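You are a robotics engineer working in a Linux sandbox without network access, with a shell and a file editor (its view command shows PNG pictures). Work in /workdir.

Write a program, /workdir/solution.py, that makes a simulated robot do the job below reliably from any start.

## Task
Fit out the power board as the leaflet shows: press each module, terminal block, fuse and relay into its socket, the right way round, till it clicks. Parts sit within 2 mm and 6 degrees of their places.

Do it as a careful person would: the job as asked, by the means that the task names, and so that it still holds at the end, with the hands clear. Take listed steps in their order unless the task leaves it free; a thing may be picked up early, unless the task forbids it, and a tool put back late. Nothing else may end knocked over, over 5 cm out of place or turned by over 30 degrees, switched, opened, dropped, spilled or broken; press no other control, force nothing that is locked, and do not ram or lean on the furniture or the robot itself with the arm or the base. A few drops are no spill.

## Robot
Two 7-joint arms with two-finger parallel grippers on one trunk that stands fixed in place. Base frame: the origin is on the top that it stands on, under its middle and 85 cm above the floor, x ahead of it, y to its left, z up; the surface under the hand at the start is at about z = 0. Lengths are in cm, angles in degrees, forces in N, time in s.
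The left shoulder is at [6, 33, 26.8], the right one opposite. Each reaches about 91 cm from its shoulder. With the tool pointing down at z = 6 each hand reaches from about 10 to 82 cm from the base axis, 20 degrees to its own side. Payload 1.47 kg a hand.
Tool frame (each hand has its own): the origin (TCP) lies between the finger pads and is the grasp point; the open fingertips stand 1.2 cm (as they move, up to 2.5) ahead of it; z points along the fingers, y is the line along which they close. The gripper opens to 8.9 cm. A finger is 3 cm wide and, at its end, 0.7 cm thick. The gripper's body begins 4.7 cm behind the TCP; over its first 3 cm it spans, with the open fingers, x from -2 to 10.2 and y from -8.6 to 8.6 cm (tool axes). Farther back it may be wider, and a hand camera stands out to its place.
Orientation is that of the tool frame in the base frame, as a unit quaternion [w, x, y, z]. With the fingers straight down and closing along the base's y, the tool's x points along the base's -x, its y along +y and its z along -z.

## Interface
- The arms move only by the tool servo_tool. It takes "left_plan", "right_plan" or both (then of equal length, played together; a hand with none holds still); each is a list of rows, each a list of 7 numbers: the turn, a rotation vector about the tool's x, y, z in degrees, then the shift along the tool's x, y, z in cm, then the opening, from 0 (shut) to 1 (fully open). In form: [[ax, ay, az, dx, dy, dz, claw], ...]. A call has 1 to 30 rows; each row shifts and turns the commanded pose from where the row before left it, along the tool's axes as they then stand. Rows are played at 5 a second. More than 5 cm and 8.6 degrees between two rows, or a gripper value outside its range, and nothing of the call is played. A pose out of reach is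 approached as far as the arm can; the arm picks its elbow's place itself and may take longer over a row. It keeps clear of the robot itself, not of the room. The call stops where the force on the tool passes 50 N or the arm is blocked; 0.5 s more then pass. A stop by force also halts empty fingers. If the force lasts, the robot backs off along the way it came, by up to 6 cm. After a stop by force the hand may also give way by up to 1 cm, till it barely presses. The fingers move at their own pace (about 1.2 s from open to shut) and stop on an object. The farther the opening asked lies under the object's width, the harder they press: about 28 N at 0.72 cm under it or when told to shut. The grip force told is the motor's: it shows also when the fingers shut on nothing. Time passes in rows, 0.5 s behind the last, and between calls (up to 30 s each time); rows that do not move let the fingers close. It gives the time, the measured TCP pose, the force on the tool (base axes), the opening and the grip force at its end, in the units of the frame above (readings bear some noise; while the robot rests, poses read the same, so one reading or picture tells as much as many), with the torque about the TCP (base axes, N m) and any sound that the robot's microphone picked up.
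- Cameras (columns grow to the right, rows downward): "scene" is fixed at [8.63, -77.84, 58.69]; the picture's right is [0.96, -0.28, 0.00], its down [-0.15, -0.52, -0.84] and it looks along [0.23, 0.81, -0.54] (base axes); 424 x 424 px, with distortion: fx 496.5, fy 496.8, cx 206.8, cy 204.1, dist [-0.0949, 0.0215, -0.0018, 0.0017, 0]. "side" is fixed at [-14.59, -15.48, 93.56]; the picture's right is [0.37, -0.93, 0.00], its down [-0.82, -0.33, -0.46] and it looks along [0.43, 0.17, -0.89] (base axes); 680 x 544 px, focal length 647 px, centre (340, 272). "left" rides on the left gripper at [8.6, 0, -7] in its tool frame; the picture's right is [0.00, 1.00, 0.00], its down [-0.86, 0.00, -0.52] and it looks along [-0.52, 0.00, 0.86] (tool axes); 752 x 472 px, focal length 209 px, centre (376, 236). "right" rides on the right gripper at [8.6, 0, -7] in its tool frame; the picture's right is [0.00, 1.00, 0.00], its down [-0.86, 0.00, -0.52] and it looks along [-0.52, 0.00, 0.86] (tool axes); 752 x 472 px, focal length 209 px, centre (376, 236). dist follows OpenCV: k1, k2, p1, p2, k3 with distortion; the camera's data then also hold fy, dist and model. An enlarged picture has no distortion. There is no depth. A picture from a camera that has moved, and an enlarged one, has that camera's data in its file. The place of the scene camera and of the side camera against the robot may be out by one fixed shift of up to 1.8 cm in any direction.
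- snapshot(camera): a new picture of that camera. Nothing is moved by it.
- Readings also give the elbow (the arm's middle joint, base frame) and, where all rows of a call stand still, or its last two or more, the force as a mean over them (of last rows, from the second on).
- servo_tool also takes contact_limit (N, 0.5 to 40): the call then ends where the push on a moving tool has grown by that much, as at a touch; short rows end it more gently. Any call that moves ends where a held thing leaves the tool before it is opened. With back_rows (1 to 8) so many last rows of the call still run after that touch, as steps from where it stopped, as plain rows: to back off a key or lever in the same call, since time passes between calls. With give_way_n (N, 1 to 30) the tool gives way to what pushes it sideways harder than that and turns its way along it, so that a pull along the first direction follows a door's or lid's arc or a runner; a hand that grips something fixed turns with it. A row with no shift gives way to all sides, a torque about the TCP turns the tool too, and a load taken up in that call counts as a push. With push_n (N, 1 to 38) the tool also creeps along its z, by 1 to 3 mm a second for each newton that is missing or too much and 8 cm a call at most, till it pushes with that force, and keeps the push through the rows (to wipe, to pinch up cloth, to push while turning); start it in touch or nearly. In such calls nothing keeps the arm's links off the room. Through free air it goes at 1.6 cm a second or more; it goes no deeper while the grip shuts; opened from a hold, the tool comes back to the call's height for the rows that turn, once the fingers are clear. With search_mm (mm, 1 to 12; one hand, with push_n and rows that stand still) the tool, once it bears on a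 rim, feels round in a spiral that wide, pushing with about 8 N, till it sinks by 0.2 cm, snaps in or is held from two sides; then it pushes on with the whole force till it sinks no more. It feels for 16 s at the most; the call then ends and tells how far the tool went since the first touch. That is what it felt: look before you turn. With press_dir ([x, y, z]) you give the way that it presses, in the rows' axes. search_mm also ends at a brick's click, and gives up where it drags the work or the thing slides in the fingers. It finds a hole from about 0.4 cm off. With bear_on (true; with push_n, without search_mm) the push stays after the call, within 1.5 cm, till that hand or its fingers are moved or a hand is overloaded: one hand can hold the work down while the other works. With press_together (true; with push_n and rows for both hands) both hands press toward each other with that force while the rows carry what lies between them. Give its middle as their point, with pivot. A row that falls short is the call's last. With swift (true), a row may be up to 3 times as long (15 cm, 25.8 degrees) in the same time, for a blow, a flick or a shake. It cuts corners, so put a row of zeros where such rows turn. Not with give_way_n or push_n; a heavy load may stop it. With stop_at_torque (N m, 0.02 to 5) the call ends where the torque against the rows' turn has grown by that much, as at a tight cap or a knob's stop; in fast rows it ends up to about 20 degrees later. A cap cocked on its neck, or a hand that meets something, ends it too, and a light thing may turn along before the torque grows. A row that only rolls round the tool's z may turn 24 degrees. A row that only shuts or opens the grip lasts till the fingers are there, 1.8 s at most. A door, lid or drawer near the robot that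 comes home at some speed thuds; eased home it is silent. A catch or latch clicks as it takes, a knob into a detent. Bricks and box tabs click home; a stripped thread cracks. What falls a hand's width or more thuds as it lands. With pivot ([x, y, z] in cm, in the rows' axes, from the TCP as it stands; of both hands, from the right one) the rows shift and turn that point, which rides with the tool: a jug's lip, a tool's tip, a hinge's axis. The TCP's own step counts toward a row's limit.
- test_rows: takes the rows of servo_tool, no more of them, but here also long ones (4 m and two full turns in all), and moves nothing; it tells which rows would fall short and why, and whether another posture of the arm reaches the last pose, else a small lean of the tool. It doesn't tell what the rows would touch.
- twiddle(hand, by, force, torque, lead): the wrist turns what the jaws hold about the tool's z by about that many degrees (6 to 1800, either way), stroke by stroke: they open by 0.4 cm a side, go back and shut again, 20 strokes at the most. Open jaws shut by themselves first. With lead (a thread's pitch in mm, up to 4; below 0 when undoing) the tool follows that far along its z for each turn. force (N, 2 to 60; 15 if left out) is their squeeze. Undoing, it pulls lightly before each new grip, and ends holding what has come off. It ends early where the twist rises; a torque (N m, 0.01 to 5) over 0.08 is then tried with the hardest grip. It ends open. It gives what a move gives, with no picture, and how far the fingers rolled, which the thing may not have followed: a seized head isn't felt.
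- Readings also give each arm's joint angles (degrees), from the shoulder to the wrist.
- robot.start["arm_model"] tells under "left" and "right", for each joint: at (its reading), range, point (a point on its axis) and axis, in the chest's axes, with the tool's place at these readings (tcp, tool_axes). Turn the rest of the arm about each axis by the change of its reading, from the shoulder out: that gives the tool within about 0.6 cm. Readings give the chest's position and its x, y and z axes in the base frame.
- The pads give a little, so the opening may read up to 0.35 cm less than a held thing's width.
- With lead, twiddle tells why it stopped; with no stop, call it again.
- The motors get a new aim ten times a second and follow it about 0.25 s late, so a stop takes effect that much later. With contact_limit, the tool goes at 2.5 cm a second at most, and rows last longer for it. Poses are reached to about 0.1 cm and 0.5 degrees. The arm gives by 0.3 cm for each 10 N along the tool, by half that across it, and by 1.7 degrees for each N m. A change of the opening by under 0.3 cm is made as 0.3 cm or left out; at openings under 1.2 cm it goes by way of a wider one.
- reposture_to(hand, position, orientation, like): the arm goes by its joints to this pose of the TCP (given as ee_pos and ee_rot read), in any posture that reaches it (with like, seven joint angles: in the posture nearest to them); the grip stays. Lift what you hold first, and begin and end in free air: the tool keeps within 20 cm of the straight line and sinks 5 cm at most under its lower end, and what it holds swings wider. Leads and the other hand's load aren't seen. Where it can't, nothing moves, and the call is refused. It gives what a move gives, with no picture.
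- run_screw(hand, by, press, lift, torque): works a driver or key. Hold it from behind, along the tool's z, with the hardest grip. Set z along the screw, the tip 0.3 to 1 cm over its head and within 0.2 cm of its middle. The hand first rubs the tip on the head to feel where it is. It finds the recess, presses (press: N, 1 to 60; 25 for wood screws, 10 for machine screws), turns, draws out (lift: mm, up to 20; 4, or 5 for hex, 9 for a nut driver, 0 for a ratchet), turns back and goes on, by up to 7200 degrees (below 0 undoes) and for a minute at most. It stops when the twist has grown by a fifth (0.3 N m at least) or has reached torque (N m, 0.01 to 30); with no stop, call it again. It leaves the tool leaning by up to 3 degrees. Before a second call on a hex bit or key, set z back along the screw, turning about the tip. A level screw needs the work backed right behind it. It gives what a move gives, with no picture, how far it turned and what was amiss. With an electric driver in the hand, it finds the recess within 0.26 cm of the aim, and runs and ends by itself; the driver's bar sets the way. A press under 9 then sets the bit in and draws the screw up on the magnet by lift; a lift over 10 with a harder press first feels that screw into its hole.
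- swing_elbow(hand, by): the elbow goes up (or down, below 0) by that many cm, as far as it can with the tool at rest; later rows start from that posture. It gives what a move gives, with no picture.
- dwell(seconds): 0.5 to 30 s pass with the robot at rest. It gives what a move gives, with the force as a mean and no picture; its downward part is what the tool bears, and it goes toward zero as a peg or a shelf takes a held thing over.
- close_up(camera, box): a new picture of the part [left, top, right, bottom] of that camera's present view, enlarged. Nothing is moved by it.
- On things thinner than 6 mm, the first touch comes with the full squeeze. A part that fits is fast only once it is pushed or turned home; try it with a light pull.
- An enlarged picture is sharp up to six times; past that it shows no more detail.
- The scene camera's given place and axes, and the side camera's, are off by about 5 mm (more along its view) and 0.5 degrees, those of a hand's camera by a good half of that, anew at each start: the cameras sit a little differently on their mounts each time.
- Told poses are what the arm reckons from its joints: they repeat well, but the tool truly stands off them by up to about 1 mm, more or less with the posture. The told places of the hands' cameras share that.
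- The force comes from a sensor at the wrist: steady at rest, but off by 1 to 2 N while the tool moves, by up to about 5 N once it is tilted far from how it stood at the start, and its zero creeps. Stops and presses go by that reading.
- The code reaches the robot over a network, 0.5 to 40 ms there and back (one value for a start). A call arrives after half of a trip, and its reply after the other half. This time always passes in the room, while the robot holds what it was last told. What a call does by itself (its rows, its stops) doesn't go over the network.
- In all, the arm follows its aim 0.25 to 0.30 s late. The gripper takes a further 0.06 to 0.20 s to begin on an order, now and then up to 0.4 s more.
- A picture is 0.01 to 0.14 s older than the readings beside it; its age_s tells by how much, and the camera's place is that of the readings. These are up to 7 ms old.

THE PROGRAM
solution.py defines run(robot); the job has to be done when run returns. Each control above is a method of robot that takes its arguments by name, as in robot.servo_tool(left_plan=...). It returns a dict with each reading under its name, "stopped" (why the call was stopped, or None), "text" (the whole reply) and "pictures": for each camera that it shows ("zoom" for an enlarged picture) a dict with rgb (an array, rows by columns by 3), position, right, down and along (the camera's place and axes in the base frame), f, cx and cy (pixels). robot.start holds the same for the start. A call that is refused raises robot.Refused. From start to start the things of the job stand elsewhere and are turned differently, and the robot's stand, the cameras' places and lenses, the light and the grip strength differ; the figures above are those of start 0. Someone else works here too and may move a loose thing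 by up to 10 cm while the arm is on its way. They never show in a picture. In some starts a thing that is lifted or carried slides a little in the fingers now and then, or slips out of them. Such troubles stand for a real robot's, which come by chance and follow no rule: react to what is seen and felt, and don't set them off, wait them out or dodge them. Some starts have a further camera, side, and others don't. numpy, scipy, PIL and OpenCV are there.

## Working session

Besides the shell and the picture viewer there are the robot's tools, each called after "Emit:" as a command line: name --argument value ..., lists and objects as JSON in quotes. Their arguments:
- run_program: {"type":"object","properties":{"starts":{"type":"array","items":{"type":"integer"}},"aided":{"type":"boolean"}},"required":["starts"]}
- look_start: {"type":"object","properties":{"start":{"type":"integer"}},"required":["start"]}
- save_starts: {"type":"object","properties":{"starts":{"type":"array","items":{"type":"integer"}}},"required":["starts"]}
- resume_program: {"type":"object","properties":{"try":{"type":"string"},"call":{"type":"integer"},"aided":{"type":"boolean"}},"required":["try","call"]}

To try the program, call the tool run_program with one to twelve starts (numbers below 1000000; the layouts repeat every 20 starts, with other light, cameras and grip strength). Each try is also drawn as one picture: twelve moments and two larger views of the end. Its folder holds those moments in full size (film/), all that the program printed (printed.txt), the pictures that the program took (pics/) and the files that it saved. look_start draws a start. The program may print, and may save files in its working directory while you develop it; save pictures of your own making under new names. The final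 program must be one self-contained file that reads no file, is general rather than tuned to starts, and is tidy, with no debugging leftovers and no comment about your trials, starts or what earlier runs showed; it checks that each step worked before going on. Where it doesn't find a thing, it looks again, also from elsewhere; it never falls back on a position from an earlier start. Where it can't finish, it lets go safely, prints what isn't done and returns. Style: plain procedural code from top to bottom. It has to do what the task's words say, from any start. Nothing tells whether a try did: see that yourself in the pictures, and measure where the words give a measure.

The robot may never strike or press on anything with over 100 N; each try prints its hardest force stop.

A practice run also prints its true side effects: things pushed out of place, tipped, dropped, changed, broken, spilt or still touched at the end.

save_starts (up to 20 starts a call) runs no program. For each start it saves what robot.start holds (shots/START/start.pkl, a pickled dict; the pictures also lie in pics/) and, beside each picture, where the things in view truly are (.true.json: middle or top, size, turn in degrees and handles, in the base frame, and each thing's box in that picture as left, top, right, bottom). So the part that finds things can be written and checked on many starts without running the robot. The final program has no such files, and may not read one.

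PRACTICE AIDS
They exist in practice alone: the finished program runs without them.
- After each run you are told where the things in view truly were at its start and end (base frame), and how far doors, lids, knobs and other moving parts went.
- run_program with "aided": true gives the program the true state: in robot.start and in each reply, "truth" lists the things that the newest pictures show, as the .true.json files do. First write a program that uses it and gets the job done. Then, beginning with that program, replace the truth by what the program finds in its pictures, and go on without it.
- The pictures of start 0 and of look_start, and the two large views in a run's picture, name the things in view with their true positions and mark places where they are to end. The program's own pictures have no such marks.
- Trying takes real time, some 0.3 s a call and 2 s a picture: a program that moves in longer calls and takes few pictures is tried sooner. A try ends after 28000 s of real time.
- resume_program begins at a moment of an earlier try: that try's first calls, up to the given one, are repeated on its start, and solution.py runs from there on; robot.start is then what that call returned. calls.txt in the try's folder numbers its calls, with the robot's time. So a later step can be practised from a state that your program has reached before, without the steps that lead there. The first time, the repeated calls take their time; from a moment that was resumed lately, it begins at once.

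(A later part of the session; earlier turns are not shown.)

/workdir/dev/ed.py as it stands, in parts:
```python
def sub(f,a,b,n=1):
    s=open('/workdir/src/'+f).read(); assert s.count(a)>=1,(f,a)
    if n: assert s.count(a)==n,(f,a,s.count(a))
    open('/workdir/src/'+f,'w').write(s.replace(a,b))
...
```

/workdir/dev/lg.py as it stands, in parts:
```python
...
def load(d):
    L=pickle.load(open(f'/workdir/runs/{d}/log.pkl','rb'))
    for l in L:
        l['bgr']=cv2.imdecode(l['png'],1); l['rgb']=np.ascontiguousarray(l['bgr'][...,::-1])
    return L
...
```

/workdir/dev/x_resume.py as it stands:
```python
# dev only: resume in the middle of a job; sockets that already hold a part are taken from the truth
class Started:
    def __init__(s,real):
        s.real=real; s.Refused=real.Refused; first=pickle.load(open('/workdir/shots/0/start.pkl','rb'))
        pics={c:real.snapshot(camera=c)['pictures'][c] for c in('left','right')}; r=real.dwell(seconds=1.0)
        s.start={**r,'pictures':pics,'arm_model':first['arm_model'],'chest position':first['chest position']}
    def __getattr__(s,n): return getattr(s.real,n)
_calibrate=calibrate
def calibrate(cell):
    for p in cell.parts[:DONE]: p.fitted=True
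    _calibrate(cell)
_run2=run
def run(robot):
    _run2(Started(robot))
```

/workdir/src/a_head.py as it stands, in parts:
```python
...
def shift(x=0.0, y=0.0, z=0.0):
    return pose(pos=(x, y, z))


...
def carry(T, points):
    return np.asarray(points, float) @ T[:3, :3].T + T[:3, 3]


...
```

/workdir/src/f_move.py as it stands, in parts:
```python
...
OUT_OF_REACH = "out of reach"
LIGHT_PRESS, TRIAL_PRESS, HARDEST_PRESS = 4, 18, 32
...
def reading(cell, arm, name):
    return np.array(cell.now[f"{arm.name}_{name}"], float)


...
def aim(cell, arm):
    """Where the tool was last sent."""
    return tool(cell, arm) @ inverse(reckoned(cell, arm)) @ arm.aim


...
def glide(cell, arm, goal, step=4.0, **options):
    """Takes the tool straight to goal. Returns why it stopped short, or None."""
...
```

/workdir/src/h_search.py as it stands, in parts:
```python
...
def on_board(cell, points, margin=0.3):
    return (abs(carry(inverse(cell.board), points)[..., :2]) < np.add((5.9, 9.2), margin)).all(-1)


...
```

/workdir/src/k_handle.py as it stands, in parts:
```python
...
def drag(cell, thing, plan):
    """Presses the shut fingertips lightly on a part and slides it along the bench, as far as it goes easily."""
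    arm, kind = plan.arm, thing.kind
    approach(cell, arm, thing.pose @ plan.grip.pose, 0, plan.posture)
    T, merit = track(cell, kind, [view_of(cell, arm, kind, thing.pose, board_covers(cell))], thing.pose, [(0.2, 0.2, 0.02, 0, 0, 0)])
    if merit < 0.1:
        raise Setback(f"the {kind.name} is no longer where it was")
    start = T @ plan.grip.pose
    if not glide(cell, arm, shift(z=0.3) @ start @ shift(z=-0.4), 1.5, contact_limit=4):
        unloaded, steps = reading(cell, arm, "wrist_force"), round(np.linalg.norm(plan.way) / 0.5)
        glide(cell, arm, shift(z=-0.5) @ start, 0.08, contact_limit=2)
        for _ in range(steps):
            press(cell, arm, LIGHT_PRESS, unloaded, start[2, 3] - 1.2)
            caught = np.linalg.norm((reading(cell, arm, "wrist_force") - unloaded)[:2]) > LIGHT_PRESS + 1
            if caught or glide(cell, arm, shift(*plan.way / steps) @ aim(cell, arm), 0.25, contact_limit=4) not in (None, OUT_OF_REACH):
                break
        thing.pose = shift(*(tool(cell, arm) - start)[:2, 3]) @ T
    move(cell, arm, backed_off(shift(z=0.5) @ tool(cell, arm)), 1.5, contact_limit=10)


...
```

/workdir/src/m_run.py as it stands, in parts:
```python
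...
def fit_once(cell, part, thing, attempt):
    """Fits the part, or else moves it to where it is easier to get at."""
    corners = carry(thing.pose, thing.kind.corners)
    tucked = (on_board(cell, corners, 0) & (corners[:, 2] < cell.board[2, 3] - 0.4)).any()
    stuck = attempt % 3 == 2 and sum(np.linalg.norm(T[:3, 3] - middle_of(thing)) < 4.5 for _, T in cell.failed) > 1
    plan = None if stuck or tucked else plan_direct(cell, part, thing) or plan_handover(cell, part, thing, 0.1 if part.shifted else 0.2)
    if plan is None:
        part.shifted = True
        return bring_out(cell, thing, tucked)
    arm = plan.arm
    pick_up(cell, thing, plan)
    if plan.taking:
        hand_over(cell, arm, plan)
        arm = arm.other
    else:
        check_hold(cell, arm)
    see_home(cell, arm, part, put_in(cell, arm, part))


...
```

Emit:
resume_program --try "026_start101" --call 376 --aided true

```text
start 101: the program ran to its end; ended at 2082 s after 1063 calls; force stops 0; side effects: none; picture: runs/029_start101/film.png
truly, at the start (base frame, cm): plug-in relay middle [29.6, 14.4, 2.7], turned -161.0 degrees; plug-in relay middle [32.7, 9.5, 2.7], turned -103.0 degrees; red blade fuse middle [25.4, 17.1, 1.1], turned -14.0 degrees; blue blade fuse middle [23.0, 10.6, 2.2], turned -90.0 degrees; yellow blade fuse middle [25.0, 28.3, 0.2], turned 28.0 degrees; small terminal block middle [16.9, -26.1, 0.6], turned 30.0 degrees; large terminal block middle [24.9, -15.8, 1.9], turned -17.0 degrees; driver module middle [34.4, -23.1, 1.9], turned 19.0 degrees; controller module middle [28.0, -19.2, 1.6], turned -87.0 degrees; power board leaflet middle [48.1, -0.7, 13.3], turned -90.0 degrees; fifth-lowest-row seventh-from-left drawer middle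 [66.9, -14.9, 26.2], slid to 0.0 (shut 0.0, open 11.8); fifth-lowest-row sixth-from-left drawer middle [66.9, -9.0, 26.2], slid to 0.0 (shut 0.0, open 11.8); fourth-lowest-row seventh-from-left drawer middle [66.9, -14.9, 21.7], slid to 0.0 (shut 0.0, open 11.8); breadboard middle [65.0, -17.9, 34.5], turned -96.0 degrees; nuts drawer middle [66.9, -14.9, 30.7], slid to 0.0 (shut 0.0, open 11.8); fourth-lowest-row sixth-from-left drawer middle [66.9, -9.0, 21.7], slid to 0.0 (shut 0.0, open 11.8)
truly, at the end (base frame, cm): plug-in relay middle [31.1, -1.4, 4.6], turned -90.0 degrees; plug-in relay middle [31.2, 3.6, 4.6], turned -90.0 degrees; red blade fuse middle [27.0, 4.0, 3.6], turned -90.0 degrees; blue blade fuse middle [27.0, 0.9, 3.6], turned -90.0 degrees; yellow blade fuse middle [27.0, -2.4, 3.6], turned -90.0 degrees; small terminal block middle [23.4, 2.6, 3.3], turned -90.0 degrees; large terminal block middle [23.4, -4.2, 3.3], turned -90.0 degrees; driver module middle [31.0, -6.0, 3.9], turned -90.0 degrees; controller module middle [29.2, -10.2, 3.4], turned -90.0 degrees; alcohol dispenser dish middle [25.0, 75.0, 10.0], slid to -0.0 (shut 0.0, open 0.7); servo horn middle [29.9, 42.8, 7.1], turned to -0.0 degrees (shut -92.0, open 92.0); practice board middle [27.0, 54.0, 0.8], turned -86.0 degrees; three-way terminal block middle [32.8, 56.5, 0.7], turned -62.0 degrees; servo angle dial middle [24.1, 43.8, 3.9], turned to -0.0 degrees (shut -90.0, open 90.0); jumper wire middle [27.0, 62.9, 0.2], turned -15.0 degrees; alcohol dispenser middle [25.0, 75.0, 4.4], turned -90.0 degrees
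truly, parts that move: fifth-lowest-row seventh-from-left drawer slides from 0 (shut) to 118 (open) mm: 0 at the start, 0 to 0 on the way, 0 at the end; fifth-lowest-row sixth-from-left drawer slides from 0 (shut) to 118 (open) mm: 0 at the start, 0 to 0 on the way, 0 at the end; fourth-lowest-row seventh-from-left drawer slides from 0 (shut) to 118 (open) mm: 0 at the start, 0 to 0 on the way, 0 at the end; nuts drawer slides from 0 (shut) to 118 (open) mm: 0 at the start, 0 to 0 on the way, 0 at the end; fourth-lowest-row sixth-from-left drawer slides from 0 (shut) to 118 (open) mm: 0 at the start, 0 to 0 on the way, 0 at the end; alcohol dispenser dish slides from 0 (shut) to 7 (open) mm: -0 at the start, -0 to -0 on the way, -0 at the end; servo horn turns from -92 (shut) to 92 (open) degrees: -0 at the start, -0 to -0 on the way, -0 at the end; servo angle dial turns from -90 (shut) to 90 (open) degrees: -0 at the start, -0 to -0 on the way, -0 at the end
Setback with the red blade fuse: the right arm finds no way to the part
Setback with the red blade fuse: the right arm finds no way to the part
Setback with the red blade fuse: the right hand did not get where it was sent: stopped in row 2 (right hand): the force on the tool changed by as much as was asked; the commanded pose now lies on the row's line, as far along as the tool got
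Setback with the red blade fuse: the red blade fuse has shifted in the fingers
All parts are in their sockets.
t 2081.5 calls 1060
```

```bash
cd /workdir; grep -nE "SETBACK|PLAN|EXC|WRONG|===== [a-z]|BOARD|board_nearby" runs/029_start101/dev.txt | cut -c1-210 | head -70
```

```text
27:BOARD [27.82 -3.04  2.1 ] [0.   0.   0.09]
45:===== red blade fuse t 600.4 call 66
70:PLAN plan_drag left ax1 w0.00/0.0 f0.45 tip [0.66 0.08 2.15] z [-0.95  0.02  0.3 ] cost -12.9 [-2.    3.46  0.  ] 1.9s
71:PLAN plan_pinch none 4.2s
98:PLAN plan_drag right ax1 w0.00/0.0 f0.47 tip [ 1.18 -0.3   1.54] z [-0.75 -0.06  0.66] cost -13.1 [-2.    3.46  0.  ] 2.2s
99:PLAN plan_pinch none 4.6s
118:PLAN plan_drag right ax1 w0.00/0.0 f0.39 tip [ 1.42 -0.02  1.53] z [-0.58  0.03  0.81] cost -9.7 [-2.    3.46  0.  ] 2.3s
119:PLAN plan_pinch none 4.4s
137:PLAN plan_drag right ax1 w0.00/0.0 f0.35 tip [-1.22  0.03  1.69] z [ 0.73 -0.09  0.68] cost -9.1 [-2.    3.46  0.  ] 2.6s
138:PLAN plan_pinch none 5.1s
178:PLAN plan_direct none 0.6s
179:PLAN plan_handover none 0.8s
180:PLAN plan_drag right ax1 w0.00/0.0 f0.38 tip [ 1.17 -0.9   1.55] z [-0.73 -0.15  0.67] cost -10.3 [-2.    3.46  0.  ] 2.3s
181:PLAN plan_pinch none 4.9s
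228:PLAN plan_drag left ax1 w0.00/0.0 f0.37 tip [-1.45  0.52  1.42] z [0.54 0.14 0.83] cost -8.5 [-2.    3.46  0.  ] 2.7s
229:PLAN plan_pinch none 5.2s
247:PLAN plan_direct none 0.6s
248:PLAN plan_handover none 0.9s
249:PLAN plan_drag left ax1 w0.00/0.0 f0.44 tip [1.5  0.3  1.11] z [-0.5   0.19  0.85] cost -11.7 [-2.    3.46  0.  ] 2.5s
250:PLAN plan_pinch none 5.2s
264:PLAN plan_direct none 0.6s
265:PLAN plan_handover none 0.8s
266:PLAN plan_drag right ax1 w0.00/0.0 f0.33 tip [ 1.36 -0.82  1.59] z [-0.61 -0.27  0.75] cost -7.6 [-2.    3.46  0.  ] 2.6s
267:PLAN plan_pinch none 4.8s
291:PLAN plan_drag left ax1 w0.00/0.0 f0.28 tip [-1.08  1.39  1.84] z [0.8  0.23 0.55] cost -6.0 [-2.    3.46  0.  ] 2.6s
292:PLAN plan_pinch none 4.4s
331:PLAN plan_drag right ax2 w0.00/0.0 f0.28 tip [-0.73  1.41  0.85] z [0.86 0.35 0.38] cost -6.3 [-2.    3.46  0.  ] 2.0s
332:PLAN plan_pinch none 3.4s
355:PLAN plan_drag right ax2 w0.00/0.0 f0.28 tip [-1.    1.22  1.5 ] z [0.79 0.29 0.54] cost -5.9 [-2.    3.46  0.  ] 2.0s
356:PLAN plan_pinch none 3.2s
377:PLAN plan_drag right ax2 w0.00/0.0 f0.24 tip [-1.21 -0.56  0.41] z [ 0.69 -0.73  0.03] cost -4.5 [-2.    3.46  0.  ] 2.1s
378:PLAN plan_pinch none 4.0s
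380:SETBACK approach<drag<bring_out the right arm finds no way to the part
401:PLAN plan_direct none 0.5s
402:PLAN plan_handover none 0.7s
403:PLAN plan_drag left ax2 w0.00/0.0 f0.29 tip [-0.87  1.35  1.24] z [0.83 0.32 0.45] cost -6.3 [-2.    3.46  0.  ] 2.4s
404:PLAN plan_pinch none 4.2s
438:PLAN plan_drag right ax1 w0.00/0.0 f0.29 tip [-0.93 -0.3  -0.34] z [ 0.85 -0.38 -0.36] cost -4.4 [-2.    3.46  0.  ] 2.3s
439:PLAN plan_pinch none 4.1s
441:SETBACK approach<drag<bring_out the right arm finds no way to the part
461:PLAN plan_drag right ax2 w0.00/0.0 f0.33 tip [-0.2   0.2   0.87] z [ 0.92 -0.02  0.4 ] cost -8.0 [-2.    3.46  0.  ] 2.3s
462:PLAN plan_pinch none 4.1s
483:PLAN plan_drag left ax1 w0.00/0.0 f0.25 tip [-1.37  1.26  1.56] z [0.61 0.4  0.68] cost -3.5 [-2.    3.46  0.  ] 2.4s
484:PLAN plan_pinch none 4.6s
510:===== blue blade fuse t 1399.1 call 516
540:PLAN plan_direct right ax0 w0.50/1.7 f0.93 tip [0.   0.   0.09] z [ 0.  0. -1.] cost -26.7  0.8s
554:   board_nearby v 109 [ 0.03 -0.04 -0.01] [-0.   -0.01 -0.04]
557:   board_nearby v 111 [ 0.04 -0.04  0.01] [ 0.01 -0.   -0.  ]
575:===== yellow blade fuse t 1479.7 call 581
579:PLAN plan_direct none 0.7s
580:PLAN plan_handover none 0.4s
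581:PLAN plan_drag right ax1 w0.00/0.0 f0.49 tip [ 0.2  -0.    0.53] z [-1.    0.   -0.05] cost -12.5 [-1.73 -1.    0.  ] 0.5s
582:PLAN plan_pinch right ax1 w1.90/3.1 f0.61 tip [-0.25  0.    1.06] z [-1.    0.   -0.05] cost -15.9  1.2s
602:PLAN plan_direct none 0.7s
603:PLAN plan_handover right ax1 w1.86/3.1 f0.28 tip [-0.15  0.   -1.04] z [-1.    0.   -0.05] cost -15.6  2.8s 
646:   board_nearby v 127 [ 0.02  0.02 -0.01] [ 0.02 -0.01 -0.06]
649:   board_nearby v 129 [ 0.02 -0.01  0.01] [ 0.01 -0.01 -0.1 ]
666:===== plug-in relay t 1607.4 call 677
670:PLAN plan_direct right ax0 w2.78/4.0 f0.98 tip [0.   0.   0.33] z [ 0.  0. -1.] cost -28.5  0.6s
689:   board_nearby v 136 [ 0.04 -0.05  0.01] [-0.    0.01 -0.11]
692:   board_nearby v 138 [ 0.07 -0.08 -0.  ] [ 0.   -0.   -0.14]
716:===== plug-in relay t 1661.4 call 729
720:PLAN plan_direct right ax0 w2.78/4.0 f0.98 tip [0.   0.   0.33] z [ 0.  0. -1.] cost -28.3  0.7s
734:   board_nearby v 145 [ 0.04 -0.02  0.03] [-0.    0.01 -0.13]
737:   board_nearby v 147 [ 0.04 -0.03  0.01] [ 0.    0.01 -0.14]
761:===== red blade fuse t 1710.3 call 778
765:PLAN plan_direct none 0.6s
766:PLAN plan_handover none 0.6s
767:PLAN plan_drag left ax1 w0.00/0.0 f0.47 tip [-1.19  0.    1.57] z [ 0.75 -0.01  0.66] cost -11.0 [0. 6. 0.] 2.2s
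768:PLAN plan_pinch right ax1 w1.90/2.4 f0.60 tip [ 0.05 -0.    1.98] z [ 0.93 -0.01  0.36] cost -17.2  3.4s
```

View /workdir/runs/029_start101/film.png

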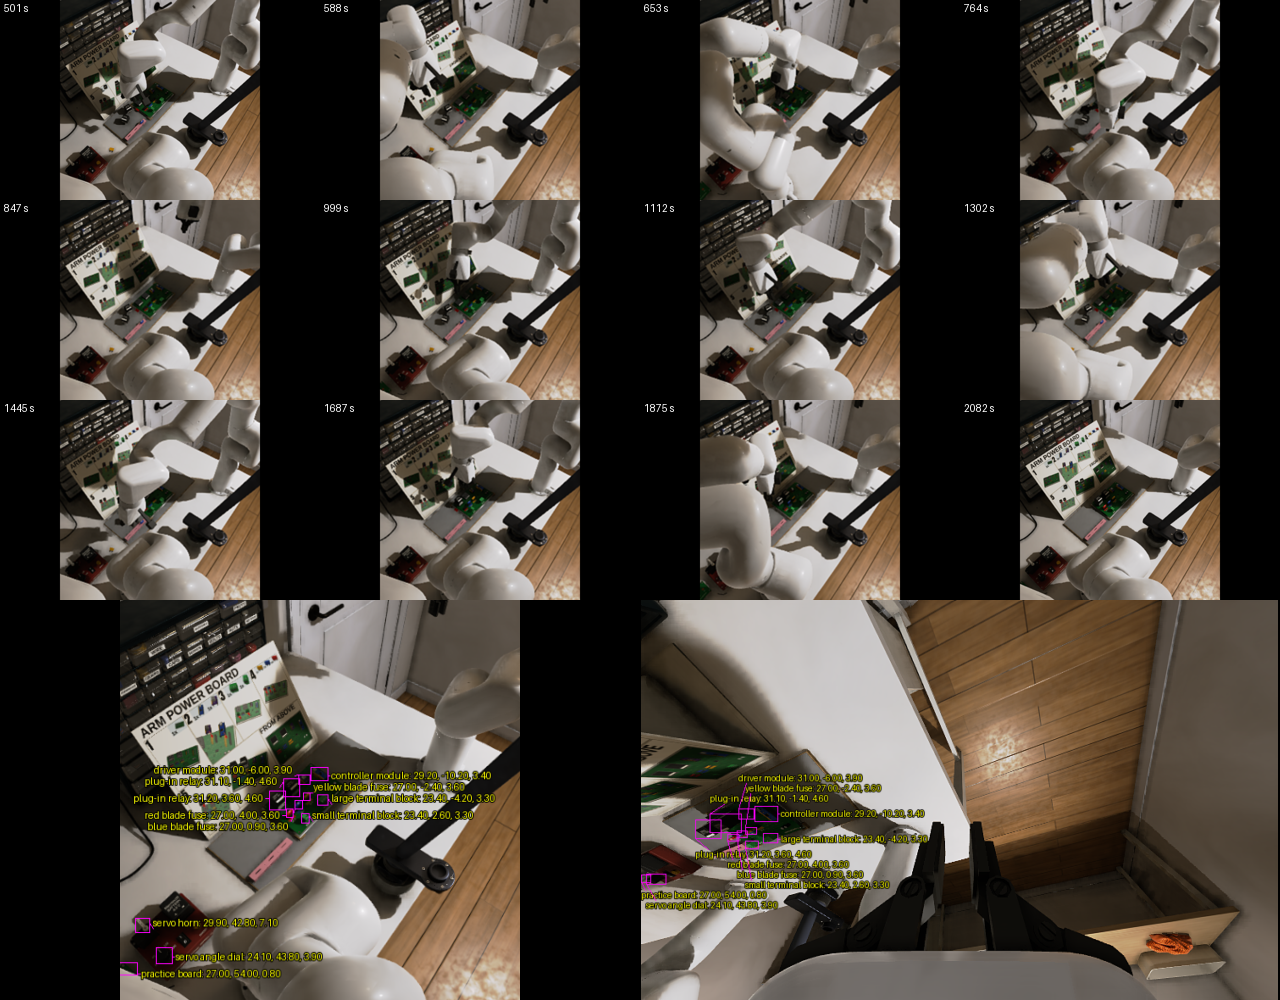

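```bash
cd /workdir; sed -n '62,118p' runs/029_start101/dev.txt | grep -v "swing<\|route" | cut -c1-200; echo ...; tail -42 runs/029_start101/dev.txt | cut -c1-200; python3 - <<'EOF'
import pickle
L=pickle.load(open('/workdir/runs/029_start101/log.pkl','rb'))
last={}
for k,l in enumerate(L):
    for t in l['truth'] or []:
        if any(w in t['name'] for w in('red blade','driver','controller','power board')) and 'leaf' not in t['name']:
            v=(t['centre'],t.get('tilt'),t.get('size'))
            if last.get(t['name'])!=v: print(k,l['call'],t['name'],v); last[t['name']]=v
EOF
```

```text
   pose_in plug-in relay [25] [32.85  9.51  2.49] tilt 1 score 15.1 merit 0.45 lead 0.5
   pose_in plug-in relay [25] [25.21 19.68  2.73] tilt 23 score 4.7 merit 0.21 lead 0.9
   pose_in red blade fuse [26, 27] [29.4   6.51  2.15] tilt 157 score 4.5 merit 0.24 lead 0.5
   pose_in red blade fuse [26, 27, 28] [29.6   6.09  1.55] tilt 88 score 5.0 merit 0.20 lead 3.3
PLAN plan_drag left ax1 w0.00/0.0 f0.45 tip [0.66 0.08 2.15] z [-0.95  0.02  0.3 ] cost -12.9 [-2.    3.46  0.  ] 1.9s
PLAN plan_pinch none 4.2s
#93 t648.8 set_fingers<approach<drag l  [31.43 10.21 11.81] F [-0.3 -0.4  0. ] w 0.0 g 21.6  
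   track track<drag v [29] sup 0.52 d(tool) [ 0.02 -0.    0.  ] [0. 0. 0.]
#98 t657.2 drag<bring_out<fit_once l {'contact_limit': 4} [29.57  6.92  5.33] F [-0.1 -0.1 -0.1] w 0.0 g 21.6  
#99 t660.2 drag<bring_out<fit_once l {'contact_limit': 2} [29.59  6.95  4.54] F [ 0.  -0.2  0.4] w 0.0 g 22.0 stopped in row 13 (left hand): the force on the tool changed by as much as was asked; the 
#100 t661.0 press<drag<bring_out l  [29.6   6.93  4.53] F [-0.4  0.3  2.7] w 0.0 g 22.2  
#101 t661.7 press<drag<bring_out l  [29.6   6.94  4.52] F [0.  0.6 5.5] w 0.0 g 21.6  
#102 t663.2 drag<bring_out<fit_once l {'contact_limit': 4} [29.41  7.33  4.46] F [-0.1 -0.3 -0.3] w 0.0 g 21.4 stopped in row 3 (left hand): the force on the tool changed by as much as was asked; the 
#103 t667.2 drag<bring_out<fit_once l {'contact_limit': 10} [29.49  4.6  12.43] F [ 0.  -0.1 -0.4] w 0.0 g 22.2  
   pose_in blue blade fuse [30] [23.1  10.66  2.85] tilt 14 score 2.7 merit 0.40 lead 0.8
   pose_in plug-in relay [30] [25.41 14.27  2.49] tilt 20 score 2.3 merit 0.12 lead 0.6
   pose_in plug-in relay [30] [13.82  8.56  0.81] tilt 91 score 5.5 merit 0.18 lead 0.1
   pose_in red blade fuse [31] [29.73  7.13  1.02] tilt 91 score 5.2 merit 0.23 lead 0.2
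   pose_in blue blade fuse [31] [22.96 10.53  2.15] tilt 7 score 2.8 merit 0.41 lead 1.8
   pose_in plug-in relay [31] [29.7  14.47  2.33] tilt 2 score 12.7 merit 0.50 lead 3.9
   pose_in plug-in relay [31] [32.78  9.49  2.54] tilt 0 score 14.3 merit 0.46 lead 6.7
   pose_in plug-in relay [31] [31.42  4.09  5.21] tilt 103 score 2.0 merit 0.15 lead 0.3
   pose_in red blade fuse [32, 33] [29.58  6.48  1.6 ] tilt 110 score 6.8 merit 0.26 lead 1.6
   pose_in red blade fuse [32, 33, 34] [29.58  6.52  1.67] tilt 111 score 12.0 merit 0.30 lead 3.9
PLAN plan_drag right ax1 w0.00/0.0 f0.47 tip [ 1.18 -0.3   1.54] z [-0.75 -0.06  0.66] cost -13.1 [-2.    3.46  0.  ] 2.2s
PLAN plan_pinch none 4.6s
#120 t704.9 set_fingers<approach<drag r  [ 27.6 -57.9  30.4] F [-0.7  0.1  0.1] w 0.0 g 20.0  
   track track<drag v [35] sup 0.40 d(tool) [-0.05  0.02 -0.02] [0. 0. 0.]
#125 t713.0 drag<bring_out<fit_once r {'contact_limit': 4} [29.48  7.03  5.23] F [-0.5  0.1  0. ] w 0.0 g 20.4  
#126 t716.0 drag<bring_out<fit_once r {'contact_limit': 2} [29.53  7.11  4.5 ] F [-0.6 -0.3  1.1] w 0.0 g 20.2 stopped in row 12 (right hand): the force on the tool changed by as much as was asked; th
#127 t716.8 press<drag<bring_out r  [29.52  7.06  4.48] F [ 0.3 -0.2  2.7] w 0.0 g 20.3  
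#128 t717.5 press<drag<bring_out r  [29.48  7.07  4.48] F [-0.7 -0.1  3.4] w 0.0 g 19.7  
#129 t718.3 press<drag<bring_out r  [29.48  7.11  4.46] F [-0.8 -0.3  5.3] w 0.0 g 20.2  
#130 t719.5 drag<bring_out<fit_once r {'contact_limit': 4} [29.35  7.43  4.37] F [-0.8  0.6  0.7] w 0.0 g 20.2 stopped in row 2 (right hand): the force on the tool changed by as much as was asked; the
#131 t723.5 drag<bring_out<fit_once r {'contact_limit': 10} [30.13  4.69 12.31] F [-0.5 -0.4  0.3] w 0.0 g 20.1  
   pose_in red blade fuse [36, 37] [29.6   6.51  1.55] tilt 110 score 9.5 merit 0.34 lead 2.0
PLAN plan_drag right ax1 w0.00/0.0 f0.39 tip [ 1.42 -0.02  1.53] z [-0.58  0.03  0.81] cost -9.7 [-2.    3.46  0.  ] 2.3s
...
   track track<hand_over v [194] sup 0.38 d(tool) [-0.   -0.01 -0.  ] [0. 0. 0.]
   track track<close_in v [195] sup 0.39 d(tool) [-0.01 -0.   -0.01] [0. 0. 0.]
#1022 t2038.9 close_in<hand_over<fit_once r {'contact_limit': 6} [ 33.35 -23.65  12.78] F [-0.7  0.4  0. ] w 1.8 g 0.0  
   track track<close_in v [195, 196] sup 0.45 d(tool) [-0.01  0.01 -0.01] [0. 0. 0.]
#1025 t2040.9 close_in<hand_over<fit_once r {'contact_limit': 6} [ 33.26 -23.36  12.66] F [-0.6  0.1  0.2] w 1.8 g 0.0  
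#1026 t2042.2 slide_over<grasp<hand_over r {'contact_limit': 3} [ 33.01 -22.5   12.26] F [-0.9  0.6 -0.2] w 1.8 g 0.1  
#1027 t2043.6 set_fingers<grasp<hand_over r  [ 33.01 -22.5   12.25] F [-0.3  0.2 -0.2] w 0.53 g 26.2  
#1028 t2044.5 set_fingers<release<open_and_leave l  [ 32.05 -17.81  12.62] F [-0.4  0.7 -0.4] w 3.04 g 0.0  
#1029 t2047.9 open_and_leave<hand_over<fit_once l {'contact_limit': 10} [ 32.76 -15.01  18.94] F [-0.5  0.6 -0.6] w 3.04 g 0.0  
   track track<seen_in_hand v [197] sup 0.35 d(tool) [ 0.02  0.   -0.07] [-0.09 -0.49  0.09]
   route left 2 0.0s
#1032 t2051.1 swing<travel<park l  [29.96 19.98 22.64] q [ 12 -48  16 156  11  65  84]  
#1033 t2053.6 swing<travel<park l  [27.54 57.97 30.44] q [ 11 -42 -42 129 -27  87   0]  
   route right 2 0.0s
#1034 t2055.9 swing<travel<visit r  [ 24.55 -12.33  13.2 ] q [ 136   40 -114  148   53   90  126]  
#1035 t2057.3 swing<travel<visit r  [27.07  3.86 12.69] q [147  34 -92 132  41  57 120]  
   track track<seen_in_hand v [198] sup 0.39 d(tool) [0.01 0.   0.01] [-0.04 -0.06  0.03]
   board_nearby v 199 [ 0.02  0.15 -0.01] [ 0.   -0.01 -0.08]
#1039 t2061.0 put_in<fit_once<fit r {'contact_limit': 5} [27.02  4.06  8.06] F [-1.3  0.4  0.3] w 0.53 g 26.4  
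   track track<seen_in_hand v [200] sup 0.28 d(tool) [0.   0.01 0.  ] [ 0.01 -0.01  0.02]
   board_nearby v 201 [0.03 0.15 0.03] [ 0. -0. -0.]
#1043 t2063.2 try_socket<put_in<fit_once r {'contact_limit': 4} [27.05  4.07  7.23] F [-2.2  0.7  1.5] w 0.53 g 26.4  
#1044 t2064.7 try_socket<put_in<fit_once r {'contact_limit': 3} [27.06  4.13  7.08] F [-1.7  1.3  1.7] w 0.53 g 26.6 stopped in row 5 (right hand): the force on the tool changed by as much as was aske
#1045 t2065.5 press<try_socket<put_in r  [27.08  4.13  7.04] F [-3.   0.8  4.7] w 0.53 g 27.1  
#1046 t2066.3 press<try_socket<put_in r  [27.06  4.14  7.07] F [-3.6 -1.3  8.1] w 0.53 g 26.4  
#1047 t2067.0 press<try_socket<put_in r  [27.07  4.11  7.04] F [-3.1 -0.2  9.4] w 0.53 g 26.6  
#1048 t2067.8 press<try_socket<put_in r  [27.08  4.11  7.02] F [-3.3 -1.5 12.5] w 0.53 g 26.1  
#1049 t2068.6 press<try_socket<put_in r  [27.13  4.09  6.85] F [-1.3 -0.7 12.1] w 0.53 g 26.8  
#1050 t2069.3 press<try_socket<put_in r  [27.14  4.09  6.81] F [-1.9 -0.9 13.9] w 0.53 g 27.0  
#1051 t2070.1 press<try_socket<put_in r  [27.15  4.07  6.78] F [-3.5 -0.6 17.6] w 0.53 g 26.1  
#1052 t2070.8 press<try_socket<put_in r  [27.16  4.08  6.77] F [-4.4 -1.3 19.6] w 0.53 g 26.7  
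#1053 t2071.6 press<try_socket<put_in r  [27.05  4.05  6.44] F [-3.3  1.  14.4] w 0.53 g 26.5 heard: snap 
#1054 t2072.3 try_socket<put_in<fit_once r  [27.03  4.05  6.46] F [-1.7  1.   1.9] w 0.53 g 26.6  
   TRY aside 0 clicked True height 0.19 home z 6.27
#1055 t2073.3 set_fingers<release<open_and_leave r  [27.02  4.02  6.44] F [-1.4  0.8  0.2] w 1.68 g 0.1  
#1056 t2075.1 open_and_leave<put_in<fit_once r {'contact_limit': 10} [26.98  4.09  9.42] F [-1.   0.7  0. ] w 1.68 g 0.2  
#1057 t2076.0 see_home<fit_once<fit r  [26.98  3.97 13.99] F [-1.   0.9  0.2] w 1.68 g 0.1  
===== RESULT red blade fuse True
   route right 2 0.1s
#1058 t2077.7 swing<travel<park r  [ 31.33 -11.39  22.28] q [ 127   26 -105  121   28   96   89]  
#1059 t2079.7 swing<travel<park r  [ 35.42 -34.2   19.81] q [ 64  -7 -70 125   2  92  43]  
#1060 t2081.5 swing<travel<park r  [ 27.49 -57.95  30.42] q [  8 -41 -41 129 -26  86  -1]  
0 4 red blade fuse ([29.6, 6.1, 1.5], 90, [1.9, 0.5, 1.9])
0 4 driver module ([31.0, -6.1, 3.3], 1, [1.6, 2.4, 2.0])
0 4 controller module ([29.2, -10.3, 3.0], 1, [1.8, 4.2, 1.4])
0 4 power board ([27.8, -3.1, 2.1], 0, [19.0, 12.4, 2.5])
30 106 red blade fuse ([29.6, 6.5, 1.5], 112, [1.9, 0.5, 1.9])
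39 152 red blade fuse ([29.6, 6.5, 1.5], 113, [1.9, 0.5, 1.9])
49 226 red blade fuse ([29.6, 6.5, 1.5], 112, [1.9, 0.5, 1.9])
54 252 red blade fuse ([29.6, 6.5, 1.5], 113, [1.9, 0.5, 1.9])
57 270 red blade fuse ([29.7, 6.6, 1.5], 110, [1.9, 0.5, 1.9])
60 294 red blade fuse ([29.9, 6.5, 1.5], 113, [1.9, 0.5, 1.9])
70 366 red blade fuse ([29.9, 6.5, 1.5], 112, [1.9, 0.5, 1.9])
80 438 controller module ([29.3, -10.3, 3.0], 0, [1.8, 4.2, 1.4])
89 486 red blade fuse ([29.9, 6.5, 1.5], 113, [1.9, 0.5, 1.9])
93 519 red blade fuse ([30.1, 6.5, 1.5], 110, [1.9, 0.5, 1.9])
107 558 red blade fuse ([30.1, 6.5, 1.5], 111, [1.9, 0.5, 1.9])
112 584 driver module ([31.1, -6.1, 3.3], 1, [1.6, 2.4, 2.0])
112 584 power board ([27.9, -3.1, 2.1], 0, [19.0, 12.4, 2.5])
129 663 red blade fuse ([30.1, 6.5, 1.5], 110, [1.9, 0.5, 1.9])
139 732 red blade fuse ([30.1, 6.6, 1.5], 110, [1.9, 0.5, 1.9])
148 781 driver module ([31.1, -6.0, 3.3], 1, [1.6, 2.4, 2.0])
148 781 controller module ([29.3, -10.2, 3.0], 0, [1.8, 4.2, 1.4])
148 781 power board ([27.9, -3.0, 2.1], 0, [19.0, 12.4, 2.5])
152 805 red blade fuse ([29.8, 14.8, 1.1], 87, [1.9, 0.5, 1.9])
152 805 driver module ([30.9, -6.0, 3.9], 4, [1.6, 2.4, 2.0])
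152 805 controller module ([29.2, -10.2, 3.4], 3, [1.8, 4.2, 1.4])
152 805 power board ([27.8, -3.0, 2.5], 3, [19.0, 12.4, 2.5])
156 829 red blade fuse ([29.8, 14.8, 8.6], 87, [1.9, 0.5, 1.9])
156 829 driver module ([30.9, -6.0, 3.8], 4, [1.6, 2.4, 2.0])
157 835 red blade fuse ([28.2, -19.3, 10.4], 71, [1.9, 0.5, 1.9])
162 855 red blade fuse ([27.1, 3.9, 9.7], 1, [1.9, 0.5, 1.9])
164 859 red blade fuse ([27.1, 4.1, 5.1], 1, [1.9, 0.5, 1.9])
166 872 red blade fuse ([27.2, 4.0, 4.2], 3, [1.9, 0.5, 1.9])
167 875 red blade fuse ([27.0, 4.0, 5.1], 4, [1.9, 0.5, 1.9])
169 890 red blade fuse ([30.6, 15.3, 1.1], 87, [1.9, 0.5, 1.9])
175 915 red blade fuse ([30.5, 15.2, 8.6], 87, [1.9, 0.5, 1.9])
176 925 red blade fuse ([30.7, -19.9, 11.1], 67, [1.9, 0.5, 1.9])
181 945 red blade fuse ([27.1, 3.9, 9.7], 0, [1.9, 0.5, 1.9])
183 949 red blade fuse ([27.1, 4.0, 5.1], 0, [1.9, 0.5, 1.9])
185 973 red blade fuse ([27.5, 4.0, 4.0], 29, [1.9, 0.5, 1.9])
185 973 driver module ([31.0, -6.0, 3.8], 4, [1.6, 2.4, 2.0])
186 985 red blade fuse ([30.1, 15.1, 1.1], 87, [1.9, 0.5, 1.9])
192 1011 red blade fuse ([30.1, 15.0, 8.6], 87, [1.9, 0.5, 1.9])
193 1017 red blade fuse ([32.3, -19.9, 10.9], 65, [1.9, 0.5, 1.9])
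197 1031 red blade fuse ([32.3, -19.9, 11.0], 64, [1.9, 0.5, 1.9])
198 1037 red blade fuse ([27.1, 3.9, 9.8], 0, [1.9, 0.5, 1.9])
199 1038 red blade fuse ([27.1, 3.9, 9.7], 0, [1.9, 0.5, 1.9])
200 1041 red blade fuse ([27.1, 4.0, 5.1], 0, [1.9, 0.5, 1.9])
```

```bash
cd /workdir; python3 - <<'EOF'
exec(open('/workdir/dev/ed.py').read())
sub('k_handle.py','''            caught = np.linalg.norm((reading(cell, arm, "wrist_force") - unloaded)[:2]) > LIGHT_PRESS + 1
            if caught or glide(cell, arm, shift(*plan.way / steps) @ aim(cell, arm), 0.25, contact_limit=4) not in (None, OUT_OF_REACH):
                break
''','''            glide(cell, arm, shift(*plan.way / steps) @ aim(cell, arm), 0.1, contact_limit=4)
            if np.linalg.norm((reading(cell, arm, "wrist_force") - unloaded)[:2]) > 1.5 * LIGHT_PRESS:
                break
''')
sub('k_handle.py',"round(np.linalg.norm(plan.way) / 0.5)","round(np.linalg.norm(plan.way) / 0.3)")
sub('m_run.py','''    corners = carry(thing.pose, thing.kind.corners)
    tucked = (on_board(cell, corners, 0) & (corners[:, 2] < cell.board[2, 3] - 0.4)).any()
''','''    corners = carry(thing.pose, thing.kind.corners)
    below = cell.board[2, 3] - corners[:, 2]
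    tucked = below.max() > 0.5 and (on_board(cell, corners, 0.1) & (below > -0.1)).any()
''')
EOF
cat >> dev/x_resume.py <<'EOF'
_fit2=fit
def fit(cell,part):
    if cell.parts.index(part)<UPTO: _fit2(cell,part)
EOF
echo "DONE=4;UPTO=5" > dev/x_done.py; sed -i 's/cell.parts.index(part)/[p is part for p in cell.parts].index(True)/' dev/x_resume.py; ./mk.sh devlog.py devrun.py x_done.py x_resume.py | grep -v "unused local"
```

```text
2247 solution.py
imports
undefined: set() unused: {'edge_colour', 'terminal_blocks', 'inner', 'fuse_blocks'}
```

Emit:
resume_program --try "026_start101" --call 376 --aided true

```text
start 101: the program ran to its end; ended at 2846 s after 1539 calls; force stops 0; side effects: none; picture: runs/030_start101/film.png
truly, at the start (base frame, cm): plug-in relay middle [29.6, 14.4, 2.7], turned -161.0 degrees; plug-in relay middle [32.7, 9.5, 2.7], turned -103.0 degrees; red blade fuse middle [25.4, 17.1, 1.1], turned -14.0 degrees; blue blade fuse middle [23.0, 10.6, 2.2], turned -90.0 degrees; yellow blade fuse middle [25.0, 28.3, 0.2], turned 28.0 degrees; small terminal block middle [16.9, -26.1, 0.6], turned 30.0 degrees; large terminal block middle [24.9, -15.8, 1.9], turned -17.0 degrees; driver module middle [34.4, -23.1, 1.9], turned 19.0 degrees; controller module middle [28.0, -19.2, 1.6], turned -87.0 degrees; power board leaflet middle [48.1, -0.7, 13.3], turned -90.0 degrees; fifth-lowest-row seventh-from-left drawer middle [66.9, -14.9, 26.2], slid to 0.0 (shut 0.0, open 11.8); fifth-lowest-row sixth-from-left drawer middle [66.9, -9.0, 26.2], slid to 0.0 (shut 0.0, open 11.8); fourth-lowest-row seventh-from-left drawer middle [66.9, -14.9, 21.7], slid to 0.0 (shut 0.0, open 11.8); breadboard middle [65.0,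 -17.9, 34.5], turned -96.0 degrees; nuts drawer middle [66.9, -14.9, 30.7], slid to 0.0 (shut 0.0, open 11.8); fourth-lowest-row sixth-from-left drawer middle [66.9, -9.0, 21.7], slid to 0.0 (shut 0.0, open 11.8)
truly, at the end (base frame, cm): plug-in relay middle [29.6, 14.7, 2.7], turned -161.0 degrees; plug-in relay middle [32.7, 9.9, 2.7], turned -109.0 degrees; red blade fuse middle [29.6, 7.1, 1.3], turned 2.0 degrees; blue blade fuse middle [23.0, 10.9, 2.2], turned -90.0 degrees; yellow blade fuse middle [25.0, 28.3, 0.2], turned 28.0 degrees; small terminal block middle [23.4, 2.8, 3.2], turned -90.0 degrees; large terminal block middle [23.4, -4.0, 3.2], turned -90.0 degrees; driver module middle [31.0, -5.8, 3.3], turned -90.0 degrees; controller module middle [29.2, -10.0, 3.0], turned -90.0 degrees; alcohol dispenser dish middle [25.0, 75.0, 10.0], slid to -0.0 (shut 0.0, open 0.7); servo horn middle [29.9, 42.8, 7.1], turned to -0.0 degrees (shut -92.0, open 92.0); practice board middle [27.0, 54.0, 0.8], turned -86.0 degrees; three-way terminal block middle [32.8, 56.5, 0.7], turned -62.0 degrees; servo angle dial middle [24.1, 43.8, 3.9], turned to -0.0 degrees (shut -90.0, open 90.0); jumper wire middle [27.0, 62.9, 0.2], turned -15.0 degrees; alcohol dispenser middle [25.0, 75.0, 4.4], turned -90.0 degrees
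truly, parts that move: fifth-lowest-row seventh-from-left drawer slides from 0 (shut) to 118 (open) mm: 0 at the start, 0 to 0 on the way, 0 at the end; fifth-lowest-row sixth-from-left drawer slides from 0 (shut) to 118 (open) mm: 0 at the start, 0 to 0 on the way, 0 at the end; fourth-lowest-row seventh-from-left drawer slides from 0 (shut) to 118 (open) mm: 0 at the start, 0 to 0 on the way, 0 at the end; nuts drawer slides from 0 (shut) to 118 (open) mm: 0 at the start, 0 to 0 on the way, 0 at the end; fourth-lowest-row sixth-from-left drawer slides from 0 (shut) to 118 (open) mm: 0 at the start, 0 to 0 on the way, 0 at the end; alcohol dispenser dish slides from 0 (shut) to 7 (open) mm: -0 at the start, -0 to -0 on the way, -0 at the end; servo horn turns from -92 (shut) to 92 (open) degrees: -0 at the start, -0 to -0 on the way, -0 at the end; servo angle dial turns from -90 (shut) to 90 (open) degrees: -0 at the start, -0 to -0 on the way, -0 at the end
Setback with the red blade fuse: the right arm finds no way to the part
Setback with the red blade fuse: the right arm finds no way to the part
The red blade fuse is not to be found.
Not done: red blade fuse, blue blade fuse, yellow blade fuse, plug-in relay, plug-in relay
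t 2846.0 calls 1536
```

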